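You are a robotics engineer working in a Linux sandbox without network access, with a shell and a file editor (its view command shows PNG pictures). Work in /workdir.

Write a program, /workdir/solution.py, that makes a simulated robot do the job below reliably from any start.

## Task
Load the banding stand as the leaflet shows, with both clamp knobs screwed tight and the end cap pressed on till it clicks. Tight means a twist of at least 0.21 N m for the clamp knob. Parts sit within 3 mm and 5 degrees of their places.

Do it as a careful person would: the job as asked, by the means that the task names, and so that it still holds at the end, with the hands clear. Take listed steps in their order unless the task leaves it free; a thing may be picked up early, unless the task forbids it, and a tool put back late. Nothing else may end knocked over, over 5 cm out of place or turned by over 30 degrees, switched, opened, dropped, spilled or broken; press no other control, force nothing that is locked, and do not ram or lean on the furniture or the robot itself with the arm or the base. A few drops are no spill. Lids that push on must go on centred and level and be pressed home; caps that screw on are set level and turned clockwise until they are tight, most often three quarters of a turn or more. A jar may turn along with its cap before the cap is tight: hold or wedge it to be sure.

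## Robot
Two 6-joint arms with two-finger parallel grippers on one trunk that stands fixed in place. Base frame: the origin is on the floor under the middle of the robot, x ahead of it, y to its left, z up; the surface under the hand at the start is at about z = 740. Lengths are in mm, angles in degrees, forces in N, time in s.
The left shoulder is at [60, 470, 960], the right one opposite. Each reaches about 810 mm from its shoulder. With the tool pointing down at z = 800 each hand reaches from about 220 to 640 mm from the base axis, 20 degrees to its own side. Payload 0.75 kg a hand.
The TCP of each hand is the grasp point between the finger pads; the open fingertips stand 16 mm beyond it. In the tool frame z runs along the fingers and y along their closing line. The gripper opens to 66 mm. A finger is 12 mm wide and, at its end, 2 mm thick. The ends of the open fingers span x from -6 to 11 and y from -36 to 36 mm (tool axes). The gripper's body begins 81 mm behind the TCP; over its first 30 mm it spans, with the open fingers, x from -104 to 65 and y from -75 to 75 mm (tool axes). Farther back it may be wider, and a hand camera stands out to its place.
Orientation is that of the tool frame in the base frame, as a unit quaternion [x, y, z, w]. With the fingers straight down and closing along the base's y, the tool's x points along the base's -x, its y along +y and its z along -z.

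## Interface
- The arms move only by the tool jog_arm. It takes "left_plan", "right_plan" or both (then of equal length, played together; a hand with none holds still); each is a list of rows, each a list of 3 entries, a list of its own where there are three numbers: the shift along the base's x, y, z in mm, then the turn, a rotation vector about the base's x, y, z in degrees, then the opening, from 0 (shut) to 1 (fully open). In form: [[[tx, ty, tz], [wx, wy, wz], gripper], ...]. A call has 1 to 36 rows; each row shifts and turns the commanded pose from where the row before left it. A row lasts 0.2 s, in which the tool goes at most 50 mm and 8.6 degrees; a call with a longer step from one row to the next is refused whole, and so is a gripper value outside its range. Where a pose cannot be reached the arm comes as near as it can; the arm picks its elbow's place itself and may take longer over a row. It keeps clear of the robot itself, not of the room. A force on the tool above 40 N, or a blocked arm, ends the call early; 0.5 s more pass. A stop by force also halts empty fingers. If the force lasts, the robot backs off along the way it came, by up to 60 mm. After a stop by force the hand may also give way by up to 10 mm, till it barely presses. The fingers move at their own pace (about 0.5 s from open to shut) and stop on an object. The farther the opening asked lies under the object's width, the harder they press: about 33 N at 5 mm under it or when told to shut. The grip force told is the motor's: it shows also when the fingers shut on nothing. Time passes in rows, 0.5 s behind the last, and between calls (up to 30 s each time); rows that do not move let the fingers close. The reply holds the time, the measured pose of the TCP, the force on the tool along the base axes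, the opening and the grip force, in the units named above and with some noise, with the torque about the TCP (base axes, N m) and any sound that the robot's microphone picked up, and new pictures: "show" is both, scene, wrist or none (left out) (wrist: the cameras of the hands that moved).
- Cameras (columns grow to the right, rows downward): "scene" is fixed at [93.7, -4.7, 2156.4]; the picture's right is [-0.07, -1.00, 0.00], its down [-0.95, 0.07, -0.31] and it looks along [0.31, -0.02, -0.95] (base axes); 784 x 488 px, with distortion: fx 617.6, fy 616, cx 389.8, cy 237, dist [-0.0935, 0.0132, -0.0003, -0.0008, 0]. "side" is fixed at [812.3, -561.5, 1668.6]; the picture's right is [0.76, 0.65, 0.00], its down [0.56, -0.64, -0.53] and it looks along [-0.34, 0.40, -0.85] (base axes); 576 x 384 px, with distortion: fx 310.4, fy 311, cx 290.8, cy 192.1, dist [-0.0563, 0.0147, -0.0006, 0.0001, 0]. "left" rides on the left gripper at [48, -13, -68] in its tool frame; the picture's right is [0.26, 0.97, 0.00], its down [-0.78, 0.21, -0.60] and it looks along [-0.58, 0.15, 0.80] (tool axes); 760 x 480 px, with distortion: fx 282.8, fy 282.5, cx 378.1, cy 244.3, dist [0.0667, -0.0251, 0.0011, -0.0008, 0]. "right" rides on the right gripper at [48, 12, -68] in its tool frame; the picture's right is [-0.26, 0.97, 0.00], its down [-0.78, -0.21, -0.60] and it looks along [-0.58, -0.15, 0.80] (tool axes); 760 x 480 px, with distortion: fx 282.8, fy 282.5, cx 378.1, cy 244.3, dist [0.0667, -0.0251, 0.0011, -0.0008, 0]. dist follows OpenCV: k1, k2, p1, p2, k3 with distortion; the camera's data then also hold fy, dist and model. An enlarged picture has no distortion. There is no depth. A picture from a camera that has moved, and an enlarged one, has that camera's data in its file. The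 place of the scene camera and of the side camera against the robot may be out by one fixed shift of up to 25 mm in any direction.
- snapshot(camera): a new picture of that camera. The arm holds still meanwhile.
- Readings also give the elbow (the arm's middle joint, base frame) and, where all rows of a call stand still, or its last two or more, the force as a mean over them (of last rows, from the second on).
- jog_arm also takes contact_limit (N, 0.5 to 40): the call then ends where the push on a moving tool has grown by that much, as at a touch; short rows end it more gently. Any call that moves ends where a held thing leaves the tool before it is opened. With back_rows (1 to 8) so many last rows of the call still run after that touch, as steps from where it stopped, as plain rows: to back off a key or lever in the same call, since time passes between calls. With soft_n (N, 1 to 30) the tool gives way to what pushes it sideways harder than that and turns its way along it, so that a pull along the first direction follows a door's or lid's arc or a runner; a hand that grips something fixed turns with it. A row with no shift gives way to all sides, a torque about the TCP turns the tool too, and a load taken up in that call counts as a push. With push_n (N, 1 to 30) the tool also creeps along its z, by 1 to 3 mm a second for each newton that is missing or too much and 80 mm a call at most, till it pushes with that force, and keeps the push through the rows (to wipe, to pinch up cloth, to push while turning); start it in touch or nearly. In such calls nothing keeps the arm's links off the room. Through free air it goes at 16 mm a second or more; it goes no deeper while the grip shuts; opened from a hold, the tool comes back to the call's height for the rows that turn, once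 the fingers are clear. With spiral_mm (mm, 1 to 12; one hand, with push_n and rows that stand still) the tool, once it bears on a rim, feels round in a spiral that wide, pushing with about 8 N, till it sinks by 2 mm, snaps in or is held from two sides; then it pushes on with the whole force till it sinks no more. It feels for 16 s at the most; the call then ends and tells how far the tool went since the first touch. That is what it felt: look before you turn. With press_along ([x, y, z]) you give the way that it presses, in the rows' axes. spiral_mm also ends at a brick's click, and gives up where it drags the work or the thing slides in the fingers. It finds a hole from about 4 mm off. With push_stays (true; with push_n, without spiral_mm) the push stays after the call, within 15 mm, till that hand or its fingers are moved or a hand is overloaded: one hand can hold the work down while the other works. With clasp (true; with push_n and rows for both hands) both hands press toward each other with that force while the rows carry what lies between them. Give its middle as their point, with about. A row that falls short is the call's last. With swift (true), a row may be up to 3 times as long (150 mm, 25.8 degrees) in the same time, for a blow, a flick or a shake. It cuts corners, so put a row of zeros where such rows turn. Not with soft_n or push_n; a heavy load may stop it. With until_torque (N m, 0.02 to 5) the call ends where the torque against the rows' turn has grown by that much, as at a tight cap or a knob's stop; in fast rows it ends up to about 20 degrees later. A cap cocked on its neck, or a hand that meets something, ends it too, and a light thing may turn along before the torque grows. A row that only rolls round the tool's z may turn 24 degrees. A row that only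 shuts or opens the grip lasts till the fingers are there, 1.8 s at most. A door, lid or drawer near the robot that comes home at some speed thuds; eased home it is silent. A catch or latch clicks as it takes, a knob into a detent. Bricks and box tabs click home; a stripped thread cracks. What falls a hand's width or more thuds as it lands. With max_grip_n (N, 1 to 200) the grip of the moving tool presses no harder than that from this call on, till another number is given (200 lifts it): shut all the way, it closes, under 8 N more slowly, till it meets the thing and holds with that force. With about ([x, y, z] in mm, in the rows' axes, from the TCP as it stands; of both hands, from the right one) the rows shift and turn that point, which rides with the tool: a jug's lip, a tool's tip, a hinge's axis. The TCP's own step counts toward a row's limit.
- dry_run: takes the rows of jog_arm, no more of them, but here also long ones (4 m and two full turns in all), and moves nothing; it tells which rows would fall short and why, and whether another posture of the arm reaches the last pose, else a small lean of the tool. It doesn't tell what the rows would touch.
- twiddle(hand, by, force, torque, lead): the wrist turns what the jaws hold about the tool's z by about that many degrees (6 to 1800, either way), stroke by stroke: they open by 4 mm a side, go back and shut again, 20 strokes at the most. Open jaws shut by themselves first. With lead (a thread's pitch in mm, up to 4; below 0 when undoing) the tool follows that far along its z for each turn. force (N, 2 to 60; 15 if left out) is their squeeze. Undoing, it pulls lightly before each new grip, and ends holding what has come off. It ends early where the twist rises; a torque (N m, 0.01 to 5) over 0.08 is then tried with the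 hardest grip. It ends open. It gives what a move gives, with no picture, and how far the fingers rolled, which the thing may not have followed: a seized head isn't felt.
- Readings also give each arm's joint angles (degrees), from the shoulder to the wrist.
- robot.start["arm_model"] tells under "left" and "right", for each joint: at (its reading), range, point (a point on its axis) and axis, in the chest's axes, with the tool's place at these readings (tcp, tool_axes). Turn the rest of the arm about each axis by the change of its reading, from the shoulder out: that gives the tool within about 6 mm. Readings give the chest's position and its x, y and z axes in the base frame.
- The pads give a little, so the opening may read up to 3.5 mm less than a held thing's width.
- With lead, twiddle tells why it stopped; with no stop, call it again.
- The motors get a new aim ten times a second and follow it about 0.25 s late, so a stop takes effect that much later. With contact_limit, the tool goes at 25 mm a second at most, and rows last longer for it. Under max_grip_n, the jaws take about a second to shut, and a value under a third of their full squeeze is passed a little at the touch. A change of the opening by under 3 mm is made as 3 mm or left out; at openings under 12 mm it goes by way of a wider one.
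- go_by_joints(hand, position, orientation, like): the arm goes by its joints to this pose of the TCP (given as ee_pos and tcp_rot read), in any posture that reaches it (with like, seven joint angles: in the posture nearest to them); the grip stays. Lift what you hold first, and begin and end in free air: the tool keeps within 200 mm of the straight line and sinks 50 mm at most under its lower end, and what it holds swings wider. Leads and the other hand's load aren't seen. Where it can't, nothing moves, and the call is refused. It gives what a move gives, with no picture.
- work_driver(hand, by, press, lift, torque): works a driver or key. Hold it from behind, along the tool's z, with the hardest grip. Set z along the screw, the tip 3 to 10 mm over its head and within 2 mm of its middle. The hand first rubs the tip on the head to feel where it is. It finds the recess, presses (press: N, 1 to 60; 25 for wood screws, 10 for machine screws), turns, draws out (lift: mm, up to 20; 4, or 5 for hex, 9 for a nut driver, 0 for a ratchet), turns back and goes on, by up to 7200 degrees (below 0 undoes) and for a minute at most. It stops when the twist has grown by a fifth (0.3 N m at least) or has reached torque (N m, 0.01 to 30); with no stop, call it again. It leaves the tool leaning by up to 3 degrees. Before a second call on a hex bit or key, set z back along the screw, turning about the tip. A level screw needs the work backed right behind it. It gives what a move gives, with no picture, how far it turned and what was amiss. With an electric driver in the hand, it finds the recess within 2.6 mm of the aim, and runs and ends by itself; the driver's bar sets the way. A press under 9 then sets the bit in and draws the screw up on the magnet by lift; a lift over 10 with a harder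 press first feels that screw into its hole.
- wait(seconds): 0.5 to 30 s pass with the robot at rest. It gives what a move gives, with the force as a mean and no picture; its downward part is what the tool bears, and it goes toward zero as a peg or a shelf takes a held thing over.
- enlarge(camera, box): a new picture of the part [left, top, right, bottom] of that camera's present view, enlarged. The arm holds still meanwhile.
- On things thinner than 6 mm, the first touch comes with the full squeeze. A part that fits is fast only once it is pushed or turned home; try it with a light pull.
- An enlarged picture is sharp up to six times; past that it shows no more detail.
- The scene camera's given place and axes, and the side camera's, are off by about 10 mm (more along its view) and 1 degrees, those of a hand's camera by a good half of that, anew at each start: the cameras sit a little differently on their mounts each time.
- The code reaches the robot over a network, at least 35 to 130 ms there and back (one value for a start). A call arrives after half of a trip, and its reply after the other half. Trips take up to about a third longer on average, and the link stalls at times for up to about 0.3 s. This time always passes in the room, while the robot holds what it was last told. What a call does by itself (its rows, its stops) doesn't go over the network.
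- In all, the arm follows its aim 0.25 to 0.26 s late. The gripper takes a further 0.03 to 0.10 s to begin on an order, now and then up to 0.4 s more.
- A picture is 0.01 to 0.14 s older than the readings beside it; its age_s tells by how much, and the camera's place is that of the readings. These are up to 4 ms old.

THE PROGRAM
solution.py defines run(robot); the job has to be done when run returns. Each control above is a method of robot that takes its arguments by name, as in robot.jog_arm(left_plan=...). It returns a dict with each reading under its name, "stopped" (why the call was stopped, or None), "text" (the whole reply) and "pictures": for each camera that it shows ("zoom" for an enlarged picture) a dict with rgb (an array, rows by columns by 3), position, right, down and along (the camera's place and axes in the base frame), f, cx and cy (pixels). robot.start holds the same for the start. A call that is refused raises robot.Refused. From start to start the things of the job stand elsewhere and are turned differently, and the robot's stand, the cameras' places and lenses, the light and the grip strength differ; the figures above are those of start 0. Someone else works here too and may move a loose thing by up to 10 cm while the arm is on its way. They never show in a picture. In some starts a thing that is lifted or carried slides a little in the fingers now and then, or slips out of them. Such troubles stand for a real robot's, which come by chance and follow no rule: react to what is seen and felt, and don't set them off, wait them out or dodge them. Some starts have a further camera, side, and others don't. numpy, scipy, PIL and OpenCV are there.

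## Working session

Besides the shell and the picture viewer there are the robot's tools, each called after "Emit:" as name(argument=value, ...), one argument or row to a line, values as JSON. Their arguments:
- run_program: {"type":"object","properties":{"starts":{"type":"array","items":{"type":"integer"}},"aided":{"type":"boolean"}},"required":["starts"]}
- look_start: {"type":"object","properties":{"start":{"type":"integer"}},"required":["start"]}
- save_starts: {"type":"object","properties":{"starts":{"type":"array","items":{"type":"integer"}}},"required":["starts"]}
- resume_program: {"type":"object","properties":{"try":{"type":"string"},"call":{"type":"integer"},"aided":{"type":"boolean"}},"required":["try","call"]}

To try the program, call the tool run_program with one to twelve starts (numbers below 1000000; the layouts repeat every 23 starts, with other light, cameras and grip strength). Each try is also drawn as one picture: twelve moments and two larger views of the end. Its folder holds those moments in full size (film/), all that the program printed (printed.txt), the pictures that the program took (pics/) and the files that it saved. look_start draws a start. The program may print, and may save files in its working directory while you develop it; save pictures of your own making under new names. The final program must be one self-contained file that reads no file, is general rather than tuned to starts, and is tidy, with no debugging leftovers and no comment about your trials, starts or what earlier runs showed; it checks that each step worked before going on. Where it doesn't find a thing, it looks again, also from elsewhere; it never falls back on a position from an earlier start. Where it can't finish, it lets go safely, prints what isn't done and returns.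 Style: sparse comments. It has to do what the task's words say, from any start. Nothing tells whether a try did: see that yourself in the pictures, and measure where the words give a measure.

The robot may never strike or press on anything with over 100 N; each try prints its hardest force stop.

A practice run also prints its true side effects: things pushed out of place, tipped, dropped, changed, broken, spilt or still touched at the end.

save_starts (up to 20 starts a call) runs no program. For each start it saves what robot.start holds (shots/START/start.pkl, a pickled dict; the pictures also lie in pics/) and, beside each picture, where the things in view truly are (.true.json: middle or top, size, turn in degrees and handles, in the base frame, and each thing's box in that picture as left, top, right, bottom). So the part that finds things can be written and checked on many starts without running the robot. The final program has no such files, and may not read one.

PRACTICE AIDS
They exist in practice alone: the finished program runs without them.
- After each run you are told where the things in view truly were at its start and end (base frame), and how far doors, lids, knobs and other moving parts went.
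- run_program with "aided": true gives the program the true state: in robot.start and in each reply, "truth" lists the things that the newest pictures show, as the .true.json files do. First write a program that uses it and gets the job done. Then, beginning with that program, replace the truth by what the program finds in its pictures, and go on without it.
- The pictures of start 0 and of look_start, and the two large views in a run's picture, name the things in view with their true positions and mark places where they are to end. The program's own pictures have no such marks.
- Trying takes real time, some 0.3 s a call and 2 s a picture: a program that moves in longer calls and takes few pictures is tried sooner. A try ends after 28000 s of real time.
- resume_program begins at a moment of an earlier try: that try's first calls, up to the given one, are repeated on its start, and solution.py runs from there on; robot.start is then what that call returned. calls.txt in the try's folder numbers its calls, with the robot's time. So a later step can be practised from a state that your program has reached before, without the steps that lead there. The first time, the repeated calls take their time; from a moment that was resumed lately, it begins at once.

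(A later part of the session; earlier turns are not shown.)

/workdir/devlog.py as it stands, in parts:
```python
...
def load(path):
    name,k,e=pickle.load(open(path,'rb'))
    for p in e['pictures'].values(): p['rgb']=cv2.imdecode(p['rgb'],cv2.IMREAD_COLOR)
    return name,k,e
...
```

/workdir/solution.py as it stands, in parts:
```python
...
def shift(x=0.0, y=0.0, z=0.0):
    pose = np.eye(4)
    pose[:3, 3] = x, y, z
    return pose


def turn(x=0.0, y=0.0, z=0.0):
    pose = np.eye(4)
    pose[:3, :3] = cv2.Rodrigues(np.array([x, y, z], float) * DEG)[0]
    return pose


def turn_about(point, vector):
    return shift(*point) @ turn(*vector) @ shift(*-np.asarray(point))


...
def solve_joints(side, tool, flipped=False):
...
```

Emit:
run_program(
  starts=[0,1,2,3,4,5,6,7,8,9,10,11],
  aided=true,
)

```text
start 0: the program crashed; ended at 0 s after 0 calls; force stops 0; side effects: none; picture: runs/007_start0/film.png
truly, at the start (base frame, mm): stand base middle [477.0, -143.0, 813.0], turned 17.0 degrees; brake disc middle [497.0, 144.0, 752.0], turned -84.0 degrees; yellow hub middle [533.0, -522.0, 760.0], turned -82.0 degrees; bundling film reel middle [561.0, 366.0, 798.0], turned -160.0 degrees; blue hub middle [487.0, 233.0, 760.0], turned -84.0 degrees; guide roller middle [586.0, 153.0, 798.0], turned -84.0 degrees; spacer sleeve middle [584.0, -265.0, 750.0], turned -166.0 degrees; green hub middle [458.0, 338.0, 764.0], turned 151.0 degrees; paper band roll middle [623.0, -537.0, 763.0], turned -103.0 degrees; keeper disc middle [519.0, -408.0, 752.0], turned 29.0 degrees; clamp knob middle [576.0, 243.0, 755.0], turned 96.0 degrees; clamp knob middle [635.0, -387.0, 755.0], turned 9.0 degrees; end cap middle [446.0, -357.0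, 747.0], turned -162.0 degrees; hub board middle [565.0, -427.0, 753.0], turned -82.0 degrees; hub board middle [532.0, 238.0, 753.0], turned -84.0 degrees
truly, at the end (base frame, mm): stand base middle [477.0, -143.0, 813.0], turned 17.0 degrees; brake disc middle [497.0, 144.0, 752.0], turned -84.0 degrees; yellow hub middle [533.0, -522.0, 760.0], turned -82.0 degrees; bundling film reel middle [561.0, 366.0, 798.0], turned -160.0 degrees; blue hub middle [487.0, 233.0, 760.0], turned -84.0 degrees; guide roller middle [586.0, 153.0, 798.0], turned -84.0 degrees; spacer sleeve middle [584.0, -265.0, 750.0], turned -166.0 degrees; green hub middle [458.0, 338.0, 764.0], turned 151.0 degrees; paper band roll middle [623.0, -537.0, 763.0], turned -103.0 degrees; keeper disc middle [519.0, -408.0, 752.0], turned 29.0 degrees; clamp knob middle [576.0, 243.0, 755.0], turned 96.0 degrees; clamp knob middle [635.0, -387.0, 755.0], turned 9.0 degrees; end cap middle [446.0, -357.0, 747.0], turned -162.0 degrees; hub board middle [565.0, -427.0, 753.0], turned -82.0 degrees; hub board middle [532.0, 238.0, 753.0], turned -84.0 degrees
Traceback (most recent call last):
  File "solution.py", line 233, in run
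    from devlog import Rec
ModuleNotFoundError: No module named 'devlog'

start 1: the program crashed; ended at 0 s after 0 calls; force stops 0; side effects: none; picture: runs/007_start1/film.png
truly, at the start (base frame, mm): stand base middle [516.0, -26.0, 813.0], turned -93.0 degrees; brake disc middle [474.0, 207.0, 752.0], turned -93.0 degrees; yellow hub middle [533.0, -388.0, 760.0], turned 61.0 degrees; bundling film reel middle [640.0, 365.0, 795.0], turned -165.0 degrees; blue hub middle [479.0, 297.0, 760.0], turned -93.0 degrees; guide roller middle [564.0, 202.0, 798.0], turned -93.0 degrees; spacer sleeve middle [447.0, -214.0, 763.0], turned -78.0 degrees; green hub middle [464.0, 404.0, 764.0], turned -33.0 degrees; paper band roll middle [551.0, -253.0, 763.0], turned -150.0 degrees; keeper disc middle [433.0, -484.0, 750.0], turned 28.0 degrees; clamp knob middle [569.0, 292.0, 755.0], turned 87.0 degrees; clamp knob middle [396.0, -262.0, 753.0], turned 123.0 degrees; end cap middle [442.0, -410.0, 755.0], turned 2.0 degrees; hub board middle [488.0, -345.0, 753.0], turned -93.0 degrees
truly, at the end (base frame, mm): stand base middle [516.0, -26.0, 813.0], turned -93.0 degrees; brake disc middle [474.0, 207.0, 752.0], turned -93.0 degrees; yellow hub middle [533.0, -388.0, 760.0], turned 61.0 degrees; bundling film reel middle [640.0, 365.0, 795.0], turned -165.0 degrees; blue hub middle [479.0, 297.0, 760.0], turned -93.0 degrees; guide roller middle [564.0, 202.0, 798.0], turned -93.0 degrees; spacer sleeve middle [447.0, -214.0, 763.0], turned -78.0 degrees; green hub middle [464.0, 404.0, 764.0], turned -33.0 degrees; paper band roll middle [551.0, -253.0, 763.0], turned -150.0 degrees; keeper disc middle [433.0, -484.0, 750.0],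 turned 28.0 degrees; clamp knob middle [569.0, 292.0, 755.0], turned 87.0 degrees; clamp knob middle [396.0, -262.0, 753.0], turned 123.0 degrees; end cap middle [442.0, -410.0, 755.0], turned 2.0 degrees; hub board middle [488.0, -345.0, 753.0], turned -93.0 degrees
Traceback (most recent call last):
  File "solution.py", line 233, in run
    from devlog import Rec
ModuleNotFoundError: No module named 'devlog'

start 2: the program crashed; ended at 0 s after 0 calls; force stops 0; side effects: none; picture: runs/007_start2/film.png
truly, at the start (base frame, mm): stand base middle [550.0, 31.0, 813.0], turned -85.0 degrees; brake disc middle [509.0, 260.0, 752.0], turned -69.0 degrees; yellow hub middle [537.0, -412.0, 760.0], turned 61.0 degrees; bundling film reel middle [553.0, 466.0, 798.0], turned -15.0 degrees; blue hub middle [477.0, 344.0, 760.0], turned -69.0 degrees; guide roller middle [593.0, 292.0, 798.0], turned -69.0 degrees; spacer sleeve middle [663.0, -147.0, 755.0], turned -33.0 degrees; green hub middle [422.0, 479.0, 761.0], turned -155.0 degrees; paper band roll middle [656.0, -393.0, 763.0], turned -141.0 degrees; keeper disc middle [520.0, -232.0, 752.0], turned 129.0 degrees; clamp knob middle [561.0, 376.0, 755.0], turned 111.0 degrees; clamp knob middle [642.0, -278.0, 755.0], turned 116.0 degrees; end cap middle [475.0, -441.0, 747.0], turned -85.0 degrees; hub board middle [568.0, -289.0, 753.0], turned -85.0 degrees; hub board middle [519.0, 360.0, 753.0], turned -69.0 degrees
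truly, at the end (base frame, mm): stand base middle [550.0, 31.0, 813.0], turned -85.0 degrees; brake disc middle [509.0, 260.0, 752.0], turned -69.0 degrees; yellow hub middle [537.0, -412.0, 760.0], turned 61.0 degrees; bundling film reel middle [553.0, 466.0, 798.0], turned -15.0 degrees; blue hub middle [477.0, 344.0, 760.0], turned -69.0 degrees; guide roller middle [593.0, 292.0, 798.0], turned -69.0 degrees; spacer sleeve middle [663.0, -147.0, 755.0], turned -33.0 degrees; green hub middle [422.0, 479.0, 761.0], turned -155.0 degrees; paper band roll middle [656.0, -393.0, 763.0], turned -141.0 degrees; keeper disc middle [520.0, -232.0, 752.0], turned 129.0 degrees; clamp knob middle [561.0, 376.0, 755.0], turned 111.0 degrees; clamp knob middle [642.0, -278.0, 755.0], turned 116.0 degrees; end cap middle [475.0, -441.0, 747.0], turned -85.0 degrees; hub board middle [568.0, -289.0, 753.0], turned -85.0 degrees; hub board middle [519.0, 360.0, 753.0], turned -69.0 degrees
Traceback (most recent call last):
  File "solution.py", line 233, in run
    from devlog import Rec
ModuleNotFoundError: No module named 'devlog'

start 3: the program crashed; ended at 0 s after 0 calls; force stops 0; side effects: none; picture: runs/007_start3/film.png
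truly, at the start (base frame, mm): stand base middle [551.0, -43.0, 813.0], turned -89.0 degrees; brake disc middle [525.0, 185.0, 752.0], turned -78.0 degrees; yellow hub middle [495.0, -503.0, 760.0], turned 158.0 degrees; bundling film reel middle [560.0, 404.0, 798.0], turned -158.0 degrees; blue hub middle [506.0, 273.0, 760.0], turned -78.0 degrees; guide roller middle [613.0, 204.0, 798.0], turned -78.0 degrees; spacer sleeve middle [619.0, -353.0, 763.0], turned 96.0 degrees; green hub middle [433.0, 402.0, 762.0], turned 10.0 degrees; paper band roll middle [661.0, -498.0, 760.0], turned -170.0 degrees; keeper disc middle [482.0, -381.0, 752.0], turned -60.0 degrees; clamp knob middle [443.0, 322.0, 753.0], turned -174.0 degrees; clamp knob middle [512.0, -236.0, 752.0], turned 23.0 degrees; end cap middle [577.0, -331.0, 755.0], turned 79.0 degrees; hub board middle [565.0, -373.0, 753.0], turned -89.0 degrees
truly, at the end (base frame, mm): stand base middle [551.0, -43.0, 813.0], turned -89.0 degrees; brake disc middle [525.0, 185.0, 752.0], turned -78.0 degrees; yellow hub middle [495.0, -503.0, 760.0], turned 158.0 degrees; bundling film reel middle [560.0, 404.0, 798.0], turned -158.0 degrees; blue hub middle [506.0, 273.0, 760.0], turned -78.0 degrees; guide roller middle [613.0, 204.0, 798.0], turned -78.0 degrees; spacer sleeve middle [619.0, -353.0, 763.0], turned 96.0 degrees; green hub middle [433.0, 402.0, 762.0], turned 10.0 degrees; paper band roll middle [661.0, -498.0, 760.0], turned -170.0 degrees; keeper disc middle [482.0, -381.0, 752.0], turned -60.0 degrees; clamp knob middle [443.0, 322.0, 753.0], turned -174.0 degrees; clamp knob middle [512.0, -236.0, 752.0], turned 23.0 degrees; end cap middle [577.0, -331.0, 755.0], turned 79.0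 degrees; hub board middle [565.0, -373.0, 753.0], turned -89.0 degrees
Traceback (most recent call last):
  File "solution.py", line 233, in run
    from devlog import Rec
ModuleNotFoundError: No module named 'devlog'

start 4: the program crashed; ended at 0 s after 0 calls; force stops 0; side effects: none; picture: runs/007_start4/film.png
truly, at the start (base frame, mm): stand base middle [526.0, -133.0, 813.0], turned -95.0 degrees; brake disc middle [500.0, 107.0, 752.0], turned -94.0 degrees; yellow hub middle [411.0, -545.0, 760.0], turned -18.0 degrees; bundling film reel middle [659.0, 316.0, 795.0], turned 11.0 degrees; blue hub middle [506.0, 197.0, 760.0], turned -94.0 degrees; guide roller middle [590.0, 101.0, 798.0], turned -94.0 degrees; spacer sleeve middle [487.0, -573.0, 763.0], turned 10.0 degrees; green hub middle [520.0, 339.0, 762.0], turned -32.0 degrees; paper band roll middle [558.0, -533.0, 763.0], turned -162.0 degrees; keeper disc middle [414.0, -408.0, 752.0], turned 98.0 degrees; clamp knob middle [596.0, 191.0, 755.0], turned 86.0 degrees; clamp knob middle [416.0, -326.0, 755.0], turned -69.0 degrees; end cap middle [565.0, -403.0, 755.0], turned 87.0 degrees; hub board middle [489.0, -451.0, 753.0], turned -95.0 degrees; hub board middle [551.0, 194.0, 753.0], turned -94.0 degrees
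truly, at the end (base frame, mm): stand base middle [526.0, -133.0, 813.0], turned -95.0 degrees; brake disc middle [500.0, 107.0, 752.0], turned -94.0 degrees; yellow hub middle [411.0, -545.0, 760.0], turned -18.0 degrees; bundling film reel middle [659.0, 316.0, 795.0], turned 11.0 degrees; blue hub middle [506.0, 197.0, 760.0], turned -94.0 degrees; guide roller middle [590.0, 101.0, 798.0], turned -94.0 degrees; spacer sleeve middle [487.0, -573.0, 763.0], turned 10.0 degrees; green hub middle [520.0, 339.0, 762.0], turned -32.0 degrees; paper band roll middle [558.0, -533.0, 763.0], turned -162.0 degrees; keeper disc middle [414.0, -408.0, 752.0], turned 98.0 degrees; clamp knob middle [596.0, 191.0, 755.0], turned 86.0 degrees; clamp knob middle [416.0, -326.0, 755.0], turned -69.0 degrees; end cap middle [565.0, -403.0, 755.0], turned 87.0 degrees; hub board middle [489.0, -451.0, 753.0], turned -95.0 degrees; hub board middle [551.0, 194.0, 753.0], turned -94.0 degrees
Traceback (most recent call last):
  File "solution.py", line 233, in run
    from devlog import Rec
ModuleNotFoundError: No module named 'devlog'

start 5: the program crashed; ended at 0 s after 0 calls; force stops 0; side effects: none; picture: runs/007_start5/film.png
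truly, at the start (base frame, mm): stand base middle [554.0, -129.0, 813.0], turned -87.0 degrees; brake disc middle [503.0, 100.0, 752.0], turned -88.0 degrees; yellow hub middle [456.0, -583.0, 752.0], turned -117.0 degrees; bundling film reel middle [595.0, 348.0, 794.0], turned 69.0 degrees; blue hub middle [500.0, 190.0, 760.0], turned -88.0 degrees; guide roller middle [593.0, 104.0, 798.0], turned -88.0 degrees; spacer sleeve middle [536.0, -380.0, 763.0], turned 52.0 degrees; green hub middle [497.0, 280.0, 764.0], turned -88.0 degrees; paper band roll middle [589.0, -594.0, 760.0], turned -161.0 degrees; keeper disc middle [469.0, -478.0, 749.0], turned -69.0 degrees; clamp knob middle [419.0, 334.0, 747.0], turned 175.0 degrees; clamp knob middle [626.0, -399.0, 755.0], turned -105.0 degrees; end cap middle [665.0, -507.0, 755.0], turned 75.0 degrees; hub board middle [572.0, -448.0, 753.0], turned -85.0 degrees; hub board middle [545.0, 192.0, 753.0], turned -88.0 degrees
truly, at the end (base frame, mm): stand base middle [554.0, -129.0, 813.0], turned -87.0 degrees; brake disc middle [503.0, 100.0, 752.0], turned -88.0 degrees; yellow hub middle [456.0, -583.0, 752.0], turned -117.0 degrees; bundling film reel middle [595.0, 348.0, 794.0], turned 69.0 degrees; blue hub middle [500.0, 190.0, 760.0], turned -88.0 degrees; guide roller middle [593.0, 104.0, 798.0], turned -88.0 degrees; spacer sleeve middle [536.0, -380.0, 763.0], turned 52.0 degrees; green hub middle [497.0, 280.0, 764.0], turned -88.0 degrees; paper band roll middle [589.0, -594.0, 760.0], turned -161.0 degrees; keeper disc middle [469.0, -478.0, 749.0], turned -69.0 degrees; clamp knob middle [419.0, 334.0, 747.0], turned 175.0 degrees; clamp knob middle [626.0, -399.0, 755.0], turned -105.0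 degrees; end cap middle [665.0, -507.0, 755.0], turned 75.0 degrees; hub board middle [572.0, -448.0, 753.0], turned -85.0 degrees; hub board middle [545.0, 192.0, 753.0], turned -88.0 degrees
Traceback (most recent call last):
  File "solution.py", line 233, in run
    from devlog import Rec
ModuleNotFoundError: No module named 'devlog'

start 6: the program crashed; ended at 0 s after 0 calls; force stops 0; side effects: none; picture: runs/007_start6/film.png
truly, at the start (base frame, mm): stand base middle [521.0, -177.0, 813.0], turned -168.0 degrees; brake disc middle [504.0, 124.0, 752.0], turned -94.0 degrees; yellow hub middle [521.0, -577.0, 760.0], turned 65.0 degrees; bundling film reel middle [628.0, 296.0, 798.0], turned 95.0 degrees; blue hub middle [510.0, 213.0, 760.0], turned -94.0 degrees; guide roller middle [594.0, 118.0, 798.0], turned -94.0 degrees; spacer sleeve middle [507.0, -351.0, 763.0], turned 108.0 degrees; green hub middle [483.0, 296.0, 764.0], turned 89.0 degrees; paper band roll middle [493.0, -458.0, 761.0], turned -43.0 degrees; keeper disc middle [624.0, -404.0, 752.0], turned -112.0 degrees; clamp knob middle [600.0, 207.0, 755.0], turned 86.0 degrees; clamp knob middle [628.0, -309.0, 752.0], turned -6.0 degrees; end cap middle [582.0, -325.0, 755.0], turned -111.0 degrees; hub board middle [555.0, 210.0, 753.0], turned -94.0 degrees; hub board middle [591.0, -450.0, 753.0], turned -87.0 degrees
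truly, at the end (base frame, mm): stand base middle [521.0, -177.0, 813.0], turned -168.0 degrees; brake disc middle [504.0, 124.0, 752.0], turned -94.0 degrees; yellow hub middle [521.0, -577.0, 760.0], turned 65.0 degrees; bundling film reel middle [628.0, 296.0, 798.0], turned 95.0 degrees; blue hub middle [510.0, 213.0, 760.0], turned -94.0 degrees; guide roller middle [594.0, 118.0, 798.0], turned -94.0 degrees; spacer sleeve middle [507.0, -351.0, 763.0], turned 108.0 degrees; green hub middle [483.0, 296.0, 764.0], turned 89.0 degrees; paper band roll middle [493.0, -458.0, 761.0], turned -43.0 degrees; keeper disc middle [624.0, -404.0, 752.0], turned -112.0 degrees; clamp knob middle [600.0, 207.0, 755.0], turned 86.0 degrees; clamp knob middle [628.0, -309.0, 752.0], turned -6.0 degrees; end cap middle [582.0, -325.0, 755.0], turned -111.0 degrees; hub board middle [555.0, 210.0, 753.0], turned -94.0 degrees; hub board middle [591.0, -450.0, 753.0], turned -87.0 degrees
Traceback (most recent call last):
  File "solution.py", line 233, in run
    from devlog import Rec
ModuleNotFoundError: No module named 'devlog'

start 7: the program crashed; ended at 0 s after 0 calls; force stops 0; side effects: none; picture: runs/007_start7/film.png
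truly, at the start (base frame, mm): stand base middle [532.0, -124.0, 813.0], turned -83.0 degrees; brake disc middle [466.0, 129.0, 752.0], turned -74.0 degrees; yellow hub middle [491.0, -587.0, 759.0], turned 62.0 degrees; bundling film reel middle [502.0, 327.0, 798.0], turned -74.0 degrees; blue hub middle [441.0, 215.0, 760.0], turned -74.0 degrees; guide roller middle [552.0, 154.0, 798.0], turned -74.0 degrees; spacer sleeve middle [461.0, -347.0, 763.0], turned -114.0 degrees; green hub middle [404.0, 320.0, 764.0], turned -139.0 degrees; paper band roll middle [633.0, -544.0, 763.0], turned -80.0 degrees; keeper disc middle [476.0, -417.0, 752.0], turned -161.0 degrees; clamp knob middle [527.0, 241.0, 755.0], turned 106.0 degrees; clamp knob middle [536.0, -336.0, 755.0], turned -130.0 degrees; end cap middle [628.0, -329.0, 755.0], turned 48.0 degrees; hub board middle [559.0, -443.0, 753.0], turned -83.0 degrees; hub board middle [484.0, 228.0, 753.0], turned -74.0 degrees
truly, at the end (base frame, mm): stand base middle [532.0, -124.0, 813.0], turned -83.0 degrees; brake disc middle [466.0, 129.0, 752.0], turned -74.0 degrees; yellow hub middle [491.0, -587.0, 759.0], turned 62.0 degrees; bundling film reel middle [502.0, 327.0, 798.0], turned -74.0 degrees; blue hub middle [441.0, 215.0, 760.0], turned -74.0 degrees; guide roller middle [552.0, 154.0, 798.0], turned -74.0 degrees; spacer sleeve middle [461.0, -347.0, 763.0], turned -114.0 degrees; green hub middle [404.0, 320.0, 764.0], turned -139.0 degrees; paper band roll middle [633.0, -544.0, 763.0], turned -80.0 degrees; keeper disc middle [476.0, -417.0, 752.0], turned -161.0 degrees; clamp knob middle [527.0, 241.0, 755.0], turned 106.0 degrees; clamp knob middle [536.0, -336.0, 755.0], turned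 -130.0 degrees; end cap middle [628.0, -329.0, 755.0], turned 48.0 degrees; hub board middle [559.0, -443.0, 753.0], turned -83.0 degrees; hub board middle [484.0, 228.0, 753.0], turned -74.0 degrees
Traceback (most recent call last):
  File "solution.py", line 233, in run
    from devlog import Rec
ModuleNotFoundError: No module named 'devlog'

start 8: the program crashed; ended at 0 s after 0 calls; force stops 0; side effects: none; picture: runs/007_start8/film.png
truly, at the start (base frame, mm): stand base middle [482.0, -96.0, 813.0], turned 9.0 degrees; brake disc middle [485.0, 180.0, 752.0], turned -91.0 degrees; yellow hub middle [477.0, -491.0, 760.0], turned -177.0 degrees; bundling film reel middle [577.0, 359.0, 798.0], turned -91.0 degrees; blue hub middle [486.0, 270.0, 760.0], turned -91.0 degrees; guide roller middle [575.0, 179.0, 798.0], turned -91.0 degrees; spacer sleeve middle [634.0, -409.0, 750.0], turned 89.0 degrees; green hub middle [462.0, 409.0, 762.0], turned -146.0 degrees; paper band roll middle [562.0, -514.0, 763.0], turned -22.0 degrees; keeper disc middle [429.0, -356.0, 752.0], turned -36.0 degrees; clamp knob middle [640.0, 399.0, 747.0], turned 101.0 degrees; clamp knob middle [548.0, -357.0, 755.0], turned -22.0 degrees; end cap middle [639.0, -367.0, 747.0], turned -56.0 degrees; hub board middle [519.0, -385.0, 753.0], turned -91.0 degrees; hub board middle [531.0, 269.0, 753.0], turned -91.0 degrees
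truly, at the end (base frame, mm): stand base middle [482.0, -96.0, 813.0], turned 9.0 degrees; brake disc middle [485.0, 180.0, 752.0], turned -91.0 degrees; yellow hub middle [477.0, -491.0, 760.0], turned -177.0 degrees; bundling film reel middle [577.0, 359.0, 798.0], turned -91.0 degrees; blue hub middle [486.0, 270.0, 760.0], turned -91.0 degrees; guide roller middle [575.0, 179.0, 798.0], turned -91.0 degrees; spacer sleeve middle [634.0, -409.0, 750.0], turned 89.0 degrees; green hub middle [462.0, 409.0, 762.0], turned -146.0 degrees; paper band roll middle [562.0, -514.0, 763.0], turned -22.0 degrees; keeper disc middle [429.0, -356.0, 752.0], turned -36.0 degrees; clamp knob middle [640.0, 399.0, 747.0], turned 101.0 degrees; clamp knob middle [548.0, -357.0, 755.0], turned -22.0 degrees; end cap middle [639.0, -367.0, 747.0], turned -56.0 degrees; hub board middle [519.0, -385.0, 753.0], turned -91.0 degrees; hub board middle [531.0, 269.0, 753.0], turned -91.0 degrees
Traceback (most recent call last):
  File "solution.py", line 233, in run
    from devlog import Rec
ModuleNotFoundError: No module named 'devlog'

start 9: the program crashed; ended at 0 s after 0 calls; force stops 0; side effects: none; picture: runs/007_start9/film.png
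truly, at the start (base frame, mm): stand base middle [502.0, -215.0, 813.0], turned 2.0 degrees; brake disc middle [500.0, 91.0, 752.0], turned -83.0 degrees; yellow hub middle [504.0, -460.0, 760.0], turned -137.0 degrees; bundling film reel middle [604.0, 278.0, 798.0], turned 172.0 degrees; blue hub middle [489.0, 180.0, 760.0], turned -83.0 degrees; guide roller middle [589.0, 102.0, 798.0], turned -83.0 degrees; spacer sleeve middle [677.0, -476.0, 755.0], turned -11.0 degrees; green hub middle [457.0, 327.0, 761.0], turned 65.0 degrees; paper band roll middle [584.0, -546.0, 763.0], turned -61.0 degrees; keeper disc middle [455.0, -336.0, 749.0], turned -141.0 degrees; clamp knob middle [578.0, 191.0, 755.0], turned 97.0 degrees; clamp knob middle [543.0, -321.0, 753.0], turned -35.0 degrees; end cap middle [649.0, -390.0, 755.0], turned -9.0 degrees; hub board middle [571.0, -456.0, 753.0], turned -86.0 degrees; hub board middle [533.0, 185.0, 753.0], turned -83.0 degrees
truly, at the end (base frame, mm): stand base middle [502.0, -215.0, 813.0], turned 2.0 degrees; brake disc middle [500.0, 91.0, 752.0], turned -83.0 degrees; yellow hub middle [504.0, -460.0, 760.0], turned -137.0 degrees; bundling film reel middle [604.0, 278.0, 798.0], turned 172.0 degrees; blue hub middle [489.0, 180.0, 760.0], turned -83.0 degrees; guide roller middle [589.0, 102.0, 798.0], turned -83.0 degrees; spacer sleeve middle [677.0, -476.0, 755.0], turned -11.0 degrees; green hub middle [457.0, 327.0, 761.0], turned 65.0 degrees; paper band roll middle [584.0, -546.0, 763.0], turned -61.0 degrees; keeper disc middle [455.0, -336.0, 749.0], turned -141.0 degrees; clamp knob middle [578.0, 191.0, 755.0], turned 97.0 degrees; clamp knob middle [543.0, -321.0, 753.0], turned -35.0 degrees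; end cap middle [649.0, -390.0, 755.0], turned -9.0 degrees; hub board middle [571.0, -456.0, 753.0], turned -86.0 degrees; hub board middle [533.0, 185.0, 753.0], turned -83.0 degrees
Traceback (most recent call last):
  File "solution.py", line 233, in run
    from devlog import Rec
ModuleNotFoundError: No module named 'devlog'

start 10: the program crashed; ended at 0 s after 0 calls; force stops 0; side effects: none; picture: runs/007_start10/film.png
truly, at the start (base frame, mm): stand base middle [485.0, -157.0, 813.0], turned -179.0 degrees; brake disc middle [485.0, 100.0, 752.0], turned -87.0 degrees; yellow hub middle [465.0, -498.0, 760.0], turned 126.0 degrees; bundling film reel middle [620.0, 323.0, 795.0], turned 51.0 degrees; blue hub middle [480.0, 190.0, 760.0], turned -87.0 degrees; guide roller middle [574.0, 105.0, 798.0], turned -87.0 degrees; spacer sleeve middle [580.0, -292.0, 750.0], turned 0.0 degrees; green hub middle [436.0, 317.0, 764.0], turned -109.0 degrees; paper band roll middle [607.0, -581.0, 762.0], turned 85.0 degrees; keeper disc middle [438.0, -388.0, 749.0], turned 92.0 degrees; clamp knob middle [570.0, 195.0, 755.0], turned 93.0 degrees; clamp knob middle [649.0, -386.0, 747.0], turned -137.0 degrees; end cap middle [536.0, -323.0, 755.0], turned -177.0 degrees; hub board middle [525.0, 192.0, 753.0], turned -87.0 degrees; hub board middle [544.0, -448.0, 753.0], turned -88.0 degrees
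truly, at the end (base frame, mm): stand base middle [485.0, -157.0, 813.0], turned -179.0 degrees; brake disc middle [485.0, 100.0, 752.0], turned -87.0 degrees; yellow hub middle [465.0, -498.0, 760.0], turned 126.0 degrees; bundling film reel middle [620.0, 323.0, 795.0], turned 51.0 degrees; blue hub middle [480.0, 190.0, 760.0], turned -87.0 degrees; guide roller middle [574.0, 105.0, 798.0], turned -87.0 degrees; spacer sleeve middle [580.0, -292.0, 750.0], turned 0.0 degrees; green hub middle [436.0, 317.0, 764.0], turned -109.0 degrees; paper band roll middle [607.0, -581.0, 762.0], turned 85.0 degrees; keeper disc middle [438.0, -388.0, 749.0], turned 92.0 degrees; clamp knob middle [570.0, 195.0, 755.0], turned 93.0 degrees; clamp knob middle [649.0, -386.0, 747.0], turned -137.0 degrees; end cap middle [536.0, -323.0, 755.0], turned -177.0 degrees; hub board middle [525.0, 192.0, 753.0], turned -87.0 degrees; hub board middle [544.0, -448.0, 753.0], turned -88.0 degrees
Traceback (most recent call last):
  File "solution.py", line 233, in run
    from devlog import Rec
ModuleNotFoundError: No module named 'devlog'

start 11: the program crashed; ended at 0 s after 0 calls; force stops 0; side effects: none; picture: runs/007_start11/film.png
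truly, at the start (base frame, mm): stand base middle [518.0, -158.0, 813.0], turned -178.0 degrees; brake disc middle [562.0, 160.0, 752.0], turned -83.0 degrees; yellow hub middle [455.0, -515.0, 760.0], turned -10.0 degrees; bundling film reel middle [666.0, 348.0, 798.0], turned 69.0 degrees; blue hub middle [550.0, 250.0, 760.0], turned -83.0 degrees; guide roller middle [651.0, 172.0, 798.0], turned -83.0 degrees; spacer sleeve middle [607.0, -369.0, 763.0], turned 83.0 degrees; green hub middle [489.0, 375.0, 763.0], turned -76.0 degrees; paper band roll middle [612.0, -521.0, 763.0], turned -113.0 degrees; keeper disc middle [519.0, -359.0, 752.0], turned 111.0 degrees; clamp knob middle [640.0, 261.0, 755.0], turned 97.0 degrees; clamp knob middle [633.0, -309.0, 755.0], turned 83.0 degrees; end cap middle [600.0, -435.0, 755.0], turned -130.0 degrees; hub board middle [543.0, -414.0, 753.0], turned -93.0 degrees
truly, at the end (base frame, mm): stand base middle [518.0, -158.0, 813.0], turned -178.0 degrees; brake disc middle [562.0, 160.0, 752.0], turned -83.0 degrees; yellow hub middle [455.0, -515.0, 760.0], turned -10.0 degrees; bundling film reel middle [666.0, 348.0, 798.0], turned 69.0 degrees; blue hub middle [550.0, 250.0, 760.0], turned -83.0 degrees; guide roller middle [651.0, 172.0, 798.0], turned -83.0 degrees; spacer sleeve middle [607.0, -369.0, 763.0], turned 83.0 degrees; green hub middle [489.0, 375.0, 763.0], turned -76.0 degrees; paper band roll middle [612.0, -521.0, 763.0], turned -113.0 degrees; keeper disc middle [519.0, -359.0, 752.0], turned 111.0 degrees; clamp knob middle [640.0, 261.0, 755.0], turned 97.0 degrees; clamp knob middle [633.0, -309.0, 755.0], turned 83.0 degrees; end cap middle [600.0, -435.0, 755.0], turned -130.0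 degrees; hub board middle [543.0, -414.0, 753.0], turned -93.0 degrees
Traceback (most recent call last):
  File "solution.py", line 233, in run
    from devlog import Rec
ModuleNotFoundError: No module named 'devlog'
```

```bash
cd /workdir && rm -rf runs/007_* && sed -i '/from devlog import Rec/d' old/exp5.py && cat lib/a_geom.py lib/d_arm.py devlog.py old/exp5.py > solution.py
```

```text
(no output)
```

Emit:
run_program(
  starts=[0],
  aided=true,
)

```text
start 0: the program ran to its end; ended at 120 s after 76 calls; force stops 0; side effects: none; picture: runs/008_start0/film.png
truly, at the start (base frame, mm): stand base middle [477.0, -143.0, 813.0], turned 17.0 degrees; brake disc middle [497.0, 144.0, 752.0], turned -84.0 degrees; yellow hub middle [533.0, -522.0, 760.0], turned -82.0 degrees; bundling film reel middle [561.0, 366.0, 798.0], turned -160.0 degrees; blue hub middle [487.0, 233.0, 760.0], turned -84.0 degrees; guide roller middle [586.0, 153.0, 798.0], turned -84.0 degrees; spacer sleeve middle [584.0, -265.0, 750.0], turned -166.0 degrees; green hub middle [458.0, 338.0, 764.0], turned 151.0 degrees; paper band roll middle [623.0, -537.0, 763.0], turned -103.0 degrees; keeper disc middle [519.0, -408.0, 752.0], turned 29.0 degrees; clamp knob middle [576.0, 243.0, 755.0], turned 96.0 degrees; clamp knob middle [635.0, -387.0, 755.0], turned 9.0 degrees; end cap middle [446.0, -357.0, 747.0], turned -162.0 degrees; hub board middle [565.0, -427.0, 753.0], turned -82.0 degrees; hub board middle [532.0, 238.0, 753.0], turned -84.0 degrees
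truly, at the end (base frame, mm): stand base middle [477.0, -143.0, 813.0], turned 17.0 degrees; brake disc middle [497.0, 144.0, 752.0], turned -84.0 degrees; yellow hub middle [533.0, -522.0, 760.0], turned -82.0 degrees; bundling film reel middle [561.0, 366.0, 798.0], turned -160.0 degrees; blue hub middle [487.0, 233.0, 760.0], turned -84.0 degrees; guide roller middle [586.0, 153.0, 798.0], turned -84.0 degrees; spacer sleeve middle [584.0, -265.0, 750.0], turned -166.0 degrees; green hub middle [458.0, 338.0, 764.0], turned 151.0 degrees; paper band roll middle [623.0, -537.0, 763.0], turned -103.0 degrees; keeper disc middle [519.0, -408.0, 752.0], turned 29.0 degrees; clamp knob middle [576.0, 243.0, 755.0], turned 96.0 degrees; clamp knob middle [635.0, -387.0, 755.0], turned 9.0 degrees; end cap middle [446.0, -357.0, 747.0], turned -162.0 degrees; hub board middle [565.0, -427.0, 753.0], turned -82.0 degrees; leaflet middle [806.0, -29.0, 873.0], turned -82.0 degrees
```

```bash
cd /workdir; cat runs/008_start0/out.txt; du -sh runs/008_start0
```

```text
q [ 26.56  26.9   82.42 -12.6   52.7   34.91] first [-1.83 -0.26 -0.2 ] [ 0.03  1.03 -0.28] [-0.08  0.25 -0.6   0.58  1.26 -0.14]
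35 [1.07 0.44 0.6 ] [-0.17 -0.36  0.04]
18 [-0.43  0.84  0.  ] [-0.05 -0.12  0.06]
8 [ 0.27  0.94 -0.1 ] [ 0.15 -0.01  0.21]
0 [-0.13 -0.16  0.3 ] [-0.12  0.11 -0.19]
0 [0.17 0.14 0.3 ] [-0.01 -0.01 -0.17]
0 [-0.83  0.14 -2.  ] [0.25 0.21 0.35]
q [ 26.84  15.79 100.22  15.35  46.57 -40.62] first [ 1.42 -1.64 -0.3 ] [ 0.02 -0.19 -0.26] [-0.22 -0.02  0.12 -0.05 -0.29 -0.01]
35 [ 0.02 -0.14 -0.1 ] [ 0.01 -0.25  0.04]
18 [-0.88  0.66  0.5 ] [0.2  0.24 0.35]
8 [ 0.32 -0.34 -0.4 ] [-0.2   0.2  -0.22]
0 [ 0.42 -0.84  0.5 ] [-0.16  0.09 -0.13]
0 [-0.68  0.86 -1.5 ] [-0.03 -0.27  0.24]
0 [0.22 1.06 1.3 ] [ 0.26  0.04 -0.04]
q [ 24.94  24.85  85.39 -13.25  54.27  40.41] first [-0.43  0.79  1.2 ] [ 0.18 -0.29 -0.23] [ 0.12 -0.24  0.19 -0.08 -0.22  0.43]
35 [ 0.17 -0.01 -0.3 ] [-0.19  0.22  0.17]
18 [ 0.17 -1.11 -0.8 ] [-0.19  0.22  0.17]
8 [ 0.17 -0.91  0.3 ] [ 0.1  -0.17 -0.36]
0 [ 0.37 -0.71  0.1 ] [-0.14 -0.03 -0.29]
0 [-0.93  0.79 -2.7 ] [0.22 0.18 0.47]
0 [1.37 0.69 3.3 ] [-0.16 -0.03 -0.17]
30M	runs/008_start0
```

```bash
cd /workdir && python - <<'E'
from solution import *
import glob
np.set_printoptions(precision=2,suppress=True,linewidth=200)
L=[load(f) for f in sorted(glob.glob('runs/008_start0/log/*'))]
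h='right'
def rd(r):
    T=shift(*r[h+'_ee_pos']);T[:3,:3]=Rotation.from_quat(r[h+'_tcp_rot']).as_matrix();return T
C=shift(*L[0][2][h+'_ee_pos'])@shift(z=8)@turn(y=180); pq=pc=0
for i,(n,k,r) in enumerate(L):
    if h+'_plan' in k:
        for m,w,g in k[h+'_plan']: C=shift(*m)@turn_about(C[:3,3],w)@C
        q=solve_joints(h,rd(r)); c=solve_joints(h,C)
        if i>54: print(i,len(k[h+'_plan']),'dc',c-pc,'dq',q-pq,'lag',c-q,round(r['t'],1))
        pq,pc=q,c
E
```

```text
55 22 dc [-10.99 -59.72  58.06  -4.89   0.09 139.33] dq [-11.23 -61.52  59.18  -4.68  -0.96 139.09] lag [ 0.14 -1.01 -0.43 -0.06  0.91  0.62] 89.4
56 16 dc [  6.67  54.6  -45.1  -10.64 -27.33  12.09] dq [  6.58  54.18 -44.65 -10.3  -26.37  12.33] lag [ 0.23 -0.59 -0.88 -0.4  -0.05  0.38] 93.2
57 5 dc [ 0.08  0.75  4.67 -1.07 -5.43  1.15] dq [ 0.19  0.83  3.71 -1.46 -5.58  1.33] lag [ 0.12 -0.67  0.08 -0.01  0.09  0.2 ] 94.7
58 4 dc [-0.25  0.82  2.06  0.21 -2.6   0.48] dq [ 0.04  0.78  2.15 -0.15 -2.71  0.65] lag [-0.17 -0.63 -0.02  0.34  0.2   0.03] 96.1
59 3 dc [-0.15  0.64  0.93 -0.25 -1.47  0.24] dq [-0.14  0.7   0.83  0.15 -1.57 -0.02] lag [-0.18 -0.7   0.08 -0.05  0.3   0.29] 97.3
60 2 dc [-0.01  0.44  0.86 -0.42 -1.14  0.61] dq [ 0.03  0.5   0.68 -0.54 -0.82  0.83] lag [-0.22 -0.75  0.26  0.06 -0.02  0.07] 98.2
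61 2 dc [-0.04 -0.45  0.17  0.35 -0.31 -0.45] dq [-0.01 -0.01  0.05  0.03 -0.19  0.  ] lag [-0.25 -1.19  0.38  0.38 -0.14 -0.38] 99.2
62 2 dc [-0.03 -0.35  0.12  0.08 -0.12 -0.21] dq [-0.14 -0.04  0.48  0.58 -0.5  -0.8 ] lag [-0.14 -1.5   0.02 -0.13  0.24  0.21] 100.1
63 11 dc [  0.49 -15.82  11.12  25.43   4.4  -71.62] dq [  0.16 -15.13  11.15  25.35   4.07 -71.68] lag [ 0.18 -2.2  -0.01 -0.05  0.58  0.27] 102.9
64 5 dc [ 0.22  2.88  2.92  0.77 -4.31 -1.25] dq [ 0.25  1.34  3.06  0.73 -4.31 -1.34] lag [ 0.16 -0.66 -0.15 -0.01  0.58  0.36] 104.5
65 4 dc [-0.16  1.26  1.6   0.63 -2.54 -0.85] dq [-0.07  1.28  1.47  1.1  -2.2  -1.38] lag [ 0.06 -0.69 -0.02 -0.47  0.24  0.9 ] 105.8
66 3 dc [ 0.18  0.75  1.07 -0.32 -2.   -0.04] dq [ 0.05  0.91  0.83 -0.34 -1.74  0.37] lag [ 0.19 -0.85  0.21 -0.46 -0.02  0.49] 107.0
67 2 dc [-0.09  0.48  0.95  0.83 -1.58 -0.91] dq [-0.07  0.5   0.77  0.37 -1.3  -0.67] lag [ 0.18 -0.86  0.4   0.01 -0.3   0.25] 108.0
68 2 dc [ 0.14 -0.07  0.17  0.24 -0.27 -0.25] dq [ 0.25 -0.01  0.52  0.21 -0.84 -0.45] lag [ 0.07 -0.92  0.05  0.03  0.26  0.44] 109.0
69 2 dc [-0.32 -0.   -1.16  0.03  0.86  0.43] dq [-0.17 -0.02 -0.54  0.29  0.71  0.17] lag [-0.08 -0.91 -0.57 -0.23  0.42  0.71] 109.9
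70 12 dc [ -1.96   6.12 -21.82 -27.48  17.6   78.11] dq [ -1.79   5.72 -21.34 -27.64  17.12  78.94] lag [-0.25 -0.5  -1.05 -0.08  0.9  -0.12] 112.9
71 5 dc [-0.12  1.28  3.85 -0.39 -4.27  0.59] dq [-0.12  1.5   2.72 -0.4  -3.62  0.34] lag [-0.25 -0.72  0.08 -0.07  0.25  0.13] 114.5
72 4 dc [-0.01  0.72  2.21 -0.37 -3.09  0.97] dq [-0.12  0.86  2.1  -0.35 -2.91  0.62] lag [-0.14 -0.86  0.19 -0.09  0.07  0.47] 115.8
73 3 dc [ 0.26  0.48  1.13 -0.27 -1.77  0.79] dq [ 0.04  0.36  1.28 -0.37 -1.95  1.17] lag [ 0.08 -0.74  0.03  0.02  0.24  0.1 ] 117.0
74 3 dc [ 0.08  0.64  0.61 -0.1  -1.08 -0.15] dq [ 0.07  0.7   0.49 -0.34 -0.94  0.33] lag [ 0.09 -0.8   0.14  0.26  0.1  -0.38] 118.2
75 2 dc [ 0.01 -0.48  0.09  0.48 -0.13 -0.46] dq [-0.02  0.01  0.49  0.66 -0.64 -0.93] lag [ 0.12 -1.3  -0.26  0.08  0.61  0.08] 119.1
76 2 dc [ 0.03 -0.55 -1.23 -0.65  0.82  0.8 ] dq [ 0.12  0.05 -1.23 -0.56  1.31  0.72] lag [ 0.03 -1.89 -0.26 -0.02  0.11  0.17] 120.1
```

```bash
cd /workdir && python - <<'E'
from solution import *
import glob
np.set_printoptions(precision=2,suppress=True,linewidth=200)
L=pickle.load(open('runs/006_start7/log.pkl','rb'))
h='right'
def rd(r):
    T=shift(*r[h+'_ee_pos']);T[:3,:3]=Rotation.from_quat(r[h+'_tcp_rot']).as_matrix();return T
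Q=np.array([solve_joints(h,rd(r)) for r in L]+[solve_joints(h,rd(r)) for r in [load(f)[2] for f in sorted(glob.glob('runs/008_start0/log/*'))] if h+'_ee_pos' in r][25:])
Q=Q[np.r_[True,np.abs(np.diff(Q[:,0]))>.06]]
print(len(Q))
ps=np.arange(.05,.3,.00002); s=np.abs(np.exp(2j*np.pi*Q[:,0][None]/ps[:,None]).mean(1)); k=np.argsort(-s)[:5]; print(ps[k]*100,s[k], s[np.abs(ps-360/4096).argmin()])
E
cat runs/006_start7/out.txt | cut -c1-330 | head -40; sed -n 1,22p old/exp4.py
```

```text
59
[10.95 10.96 11.27 10.95 11.27] [0.37 0.36 0.36 0.36 0.36] 0.18139080439438482
every row is in reach
above None [ 330.9 -119.4  794.8] [0.9 0.6 4.8] [-0.15 -0.45 -0.15  0.4   0.29 -0.2 ] [1.2, 0.7, 1.5] [-0.06, 0.1, -0.04]
780 None [ 330.4 -119.9  785.1] [0.4 0.1 5.1] [-0.15 -0.66  0.1   0.4   0.26 -0.2 ] [0.0, -0.1, 1.2] [-0.07, 0.09, -0.02]
772 None [ 330.4 -119.6  776.6] [0.4 0.4 4.6] [-0.15 -0.56  0.12  0.4   0.14 -0.2 ] [0.3, -0.7, 1.6] [-0.04, 0.08, -0.02]
764 None [ 330.2 -120.1  768.8] [ 0.2 -0.1  4.8] [-0.15 -0.78  0.28  0.3   0.1  -0.2 ] [0.5, 0.7, 1.8] [-0.08, 0.09, -0.07]
756 None [ 329.9 -120.8  760.3] [-0.1 -0.8  4.3] [-0.15 -0.81  0.48  0.3  -0.07 -0.2 ] [0.0, 0.3, 2.0] [-0.12, 0.1, -0.04]
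748 None [ 329.6 -120.8  756.3] [-0.4 -0.8  8.3] [-0.15 -1.27  0.52  0.3   0.45 -0.2 ] [-2.7, -5.5, 12.8] [-0.24, 0.22, -0.03]
740 None [ 329.8 -120.8  756.2] [-0.2 -0.8 16.2] [-0.15 -2.35  0.6   0.3   1.34 -0.2 ] [-7.5, -11.2, 29.7] [-0.53, 0.37, -0.03]
732 stopped in row 1 (right hand): the force on the tool passed its limit at 47 N (the readings are from after the stop); the commanded pose is now the measured one [ 331.  -121.6  756.5] [ 1.  -1.6 24.5] [-0.35 -3.44  0.73  0.4   2.41 -0.6 ] [-1.1, -0.5, 0.3] [0.06, -0.07, 0.03]
724 None [ 331.1 -121.6  756.3] [ 1.1 -1.6 32.3] [-0.35 -4.55  0.89  0.4   3.26 -0.6 ] [-4.3, -7.4, 13.6] [-0.22, 0.2, 0.01]
716 None [ 331.3 -121.6  756.2] [ 1.3 -1.6 40.2] [-0.35 -5.68  1.09  0.4   4.19 -0.6 ] [-9.4, -14.7, 30.1] [-0.53, 0.39, 0.06]
724 None [ 331.2 -121.6  756.3] [ 1.2 -1.6 32.3] [-0.35 -4.55  0.89  0.4   3.26 -0.6 ] [-7.5, -9.0, 21.5] [-0.18, 0.11, 0.05]
732 None [ 331.  -121.6  756.4] [ 1.  -1.6 24.4] [-0.35 -3.44  0.73  0.5   2.41 -0.6 ] [-1.0, -2.1, 4.2] [0.03, -0.03, 0.03]
740 None [ 328.9 -124.   756.1] [-1.1 -4.  16.1] [-0.35 -2.35  0.6   0.5   2.34 -0.6 ] [0.2, 0.2, -2.1] [0.06, -0.1, 0.02]
748 None [ 328.4 -124.9  762.7] [-1.6 -4.9 14.7] [-0.35 -2.07  0.52  0.5   2.45 -0.6 ] [2.5, 0.3, -2.6] [0.06, -0.1, 0.01]
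756 None [ 328.1 -124.9  769.8] [-1.9 -4.9 13.8] [-0.35 -1.91  0.48  0.5   2.33 -0.6 ] [0.7, -0.1, -3.4] [0.08, -0.07, 0.05]
764 None [ 327.8 -125.4  777.5] [-2.2 -5.4 13.5] [-0.35 -1.98  0.48  0.5   2.5  -0.6 ] [-0.5, 1.1, -2.5] [0.11, -0.12, 0.01]
772 None [ 327.4 -125.7  785.8] [-2.6 -5.7 13.8] [-0.35 -1.96  0.42  0.5   2.54 -0.5 ] [0.3, -0.2, -3.0] [0.05, -0.09, 0.0]
780 None [ 328.5 -124.3  794.2] [-1.5 -4.3 14.2] [-0.35 -1.76 -0.1   0.5   2.86 -0.5 ] [0.5, -0.1, -2.4] [0.08, -0.06, 0.05]
788 None [ 328.4 -124.   802.1] [-1.6 -4.  14.1] [-0.35 -1.69 -0.18  0.5   2.87 -0.5 ] [-0.9, 0.2, -3.0] [0.1, -0.07, 0.01]
796 None [ 328.2 -124.2  809.9] [-1.8 -4.2 13.9] [-0.35 -1.63 -0.22  0.5   2.96 -0.5 ] [0.2, -0.5, -2.5] [0.12, -0.06, 0.01]
touch stopped in row 2 (right hand): the force on the tool changed by as much as was asked; the commanded pose now lies on the row's line, as far along as the tool got [ 333.2 -118.7  756.6] [ 3.2  1.3 36.6] [-0.35 -5.01  0.68  0.4   3.23 -0.3 ] [1.2, 1.0, 4.7] [0.0, -0.02, 0.07]
t: 250.5
left_ee_pos: [299.6, 347.4, 1004.3]
left_tcp_rot: [0.228, 0.974, -0.008, -0.008]
left_contact_force: [0.3, -0.2, 0.4]
left_wrist_torque: [0.03, 0.1, -0.01]
left_width: 65.9
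left_finger_force: 0.0
left_joint angles: [26.3, -15.4, 0.0, 117.1, 1.1, 79.0, -0.4]
left_elbow: [39.9, 480.0, 1265.0]
still None [ 332.4 -119.4  756.4] [ 2.4  0.6 36.4] [-0.35 -5.01  0.58  0.4   3.53 -0.3 ] [1.3, 1.3, -0.7] [0.07, -0.11, 0.04]
still None [ 332.4 -119.4  756.4] [ 2.4  0.6 36.4] [-0.35 -5.01  0.58  0.4   3.53 -0.3 ] [0.6, 1.1, -0.9] [0.13, -0.09, 0.0]
up None [ 329.1 -123.2  805.2] [-0.9 -3.2 25.2] [-0.35 -2.96 -0.5   0.4   4.16 -0.4 ] [-0.4, -0.2, -2.5] [0.09, -0.05, 0.02]
joints None [ 325.8 -126.4  832.2] [ -4.2  -6.4 -17.8] [-0.15  1.98  0.7   0.2  -0.28 -0.1 ] [0.8, 0.0, -2.3] [0.1, -0.06, -0.05]
t: 254.3
left_ee_pos: [299.6, 347.4, 1004.3]
left_tcp_rot: [0.228, 0.974, -0.008, -0.008]
left_contact_force: [1.6, 0.2, 0.7]
left_wrist_torque: [0.02, 0.11, -0.03]
def run(robot):
    b=Bot(robot); h='right'; out=open('out.txt','w')
    def P(*a): print(*a,file=out)
    b.go('left',[300,350,1000],0,0)
    b.go(h,[500,-150,960],0,28,still=2)
    for j,st in ((0,.08),(1,.15),(2,.12),(3,.1),(4,.1),(5,.1)):
        for s in [1]*(14)+[-1]*22+[1]*8:
            q=b.qc[h].copy(); q[j]+=s*st; b.path(h,[q],tag=f'step{j}')
    P(robot.dry_run(right_plan=[[[0,0,-10],[0,0,0],1]])['text'])
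    # posts
    st=[t for t in robot.start['truth'] if t['name']=='stand base'][0]
    for x,z in ((100,835),(0,860),(-100,880)):
        T=np.array(st['centre'])+rz(st['yaw'])@[x,0,0]; T[2]=z
        for dz,back,tilt in ((40,0,33),(25,45,42)):
            p=T+rz(azim(h,T))@[-back,0,dz]
            if b.go(h,p,0,tilt,still=1,show='wrist',tag='post_full') is None: continue
            c=Cam(b.r['pictures'][h]); u=c.proj(T); b.zoom(h,[int(u[0]-95),int(u[1]-70),int(u[0]+95),int(u[1]+50)],'post')
        b.go(h,T+[-60,-40,90],0,30)
    b.go(h,[330,-120,950],0,0); b.g[h]=0
    b.go(h,[330,-120,790],0,0,still=2,tag='above')
    rep=lambda t:P(t,b.r['stopped'],readpose(b.r,h)[0],readpose(b.r,h)[0]-b.cmd[h][0],readq(b.r,h)-b.qc[h],b.r[h+'_contact_force'],b.r[h+'_wrist_torque'])
    rep('above')
```

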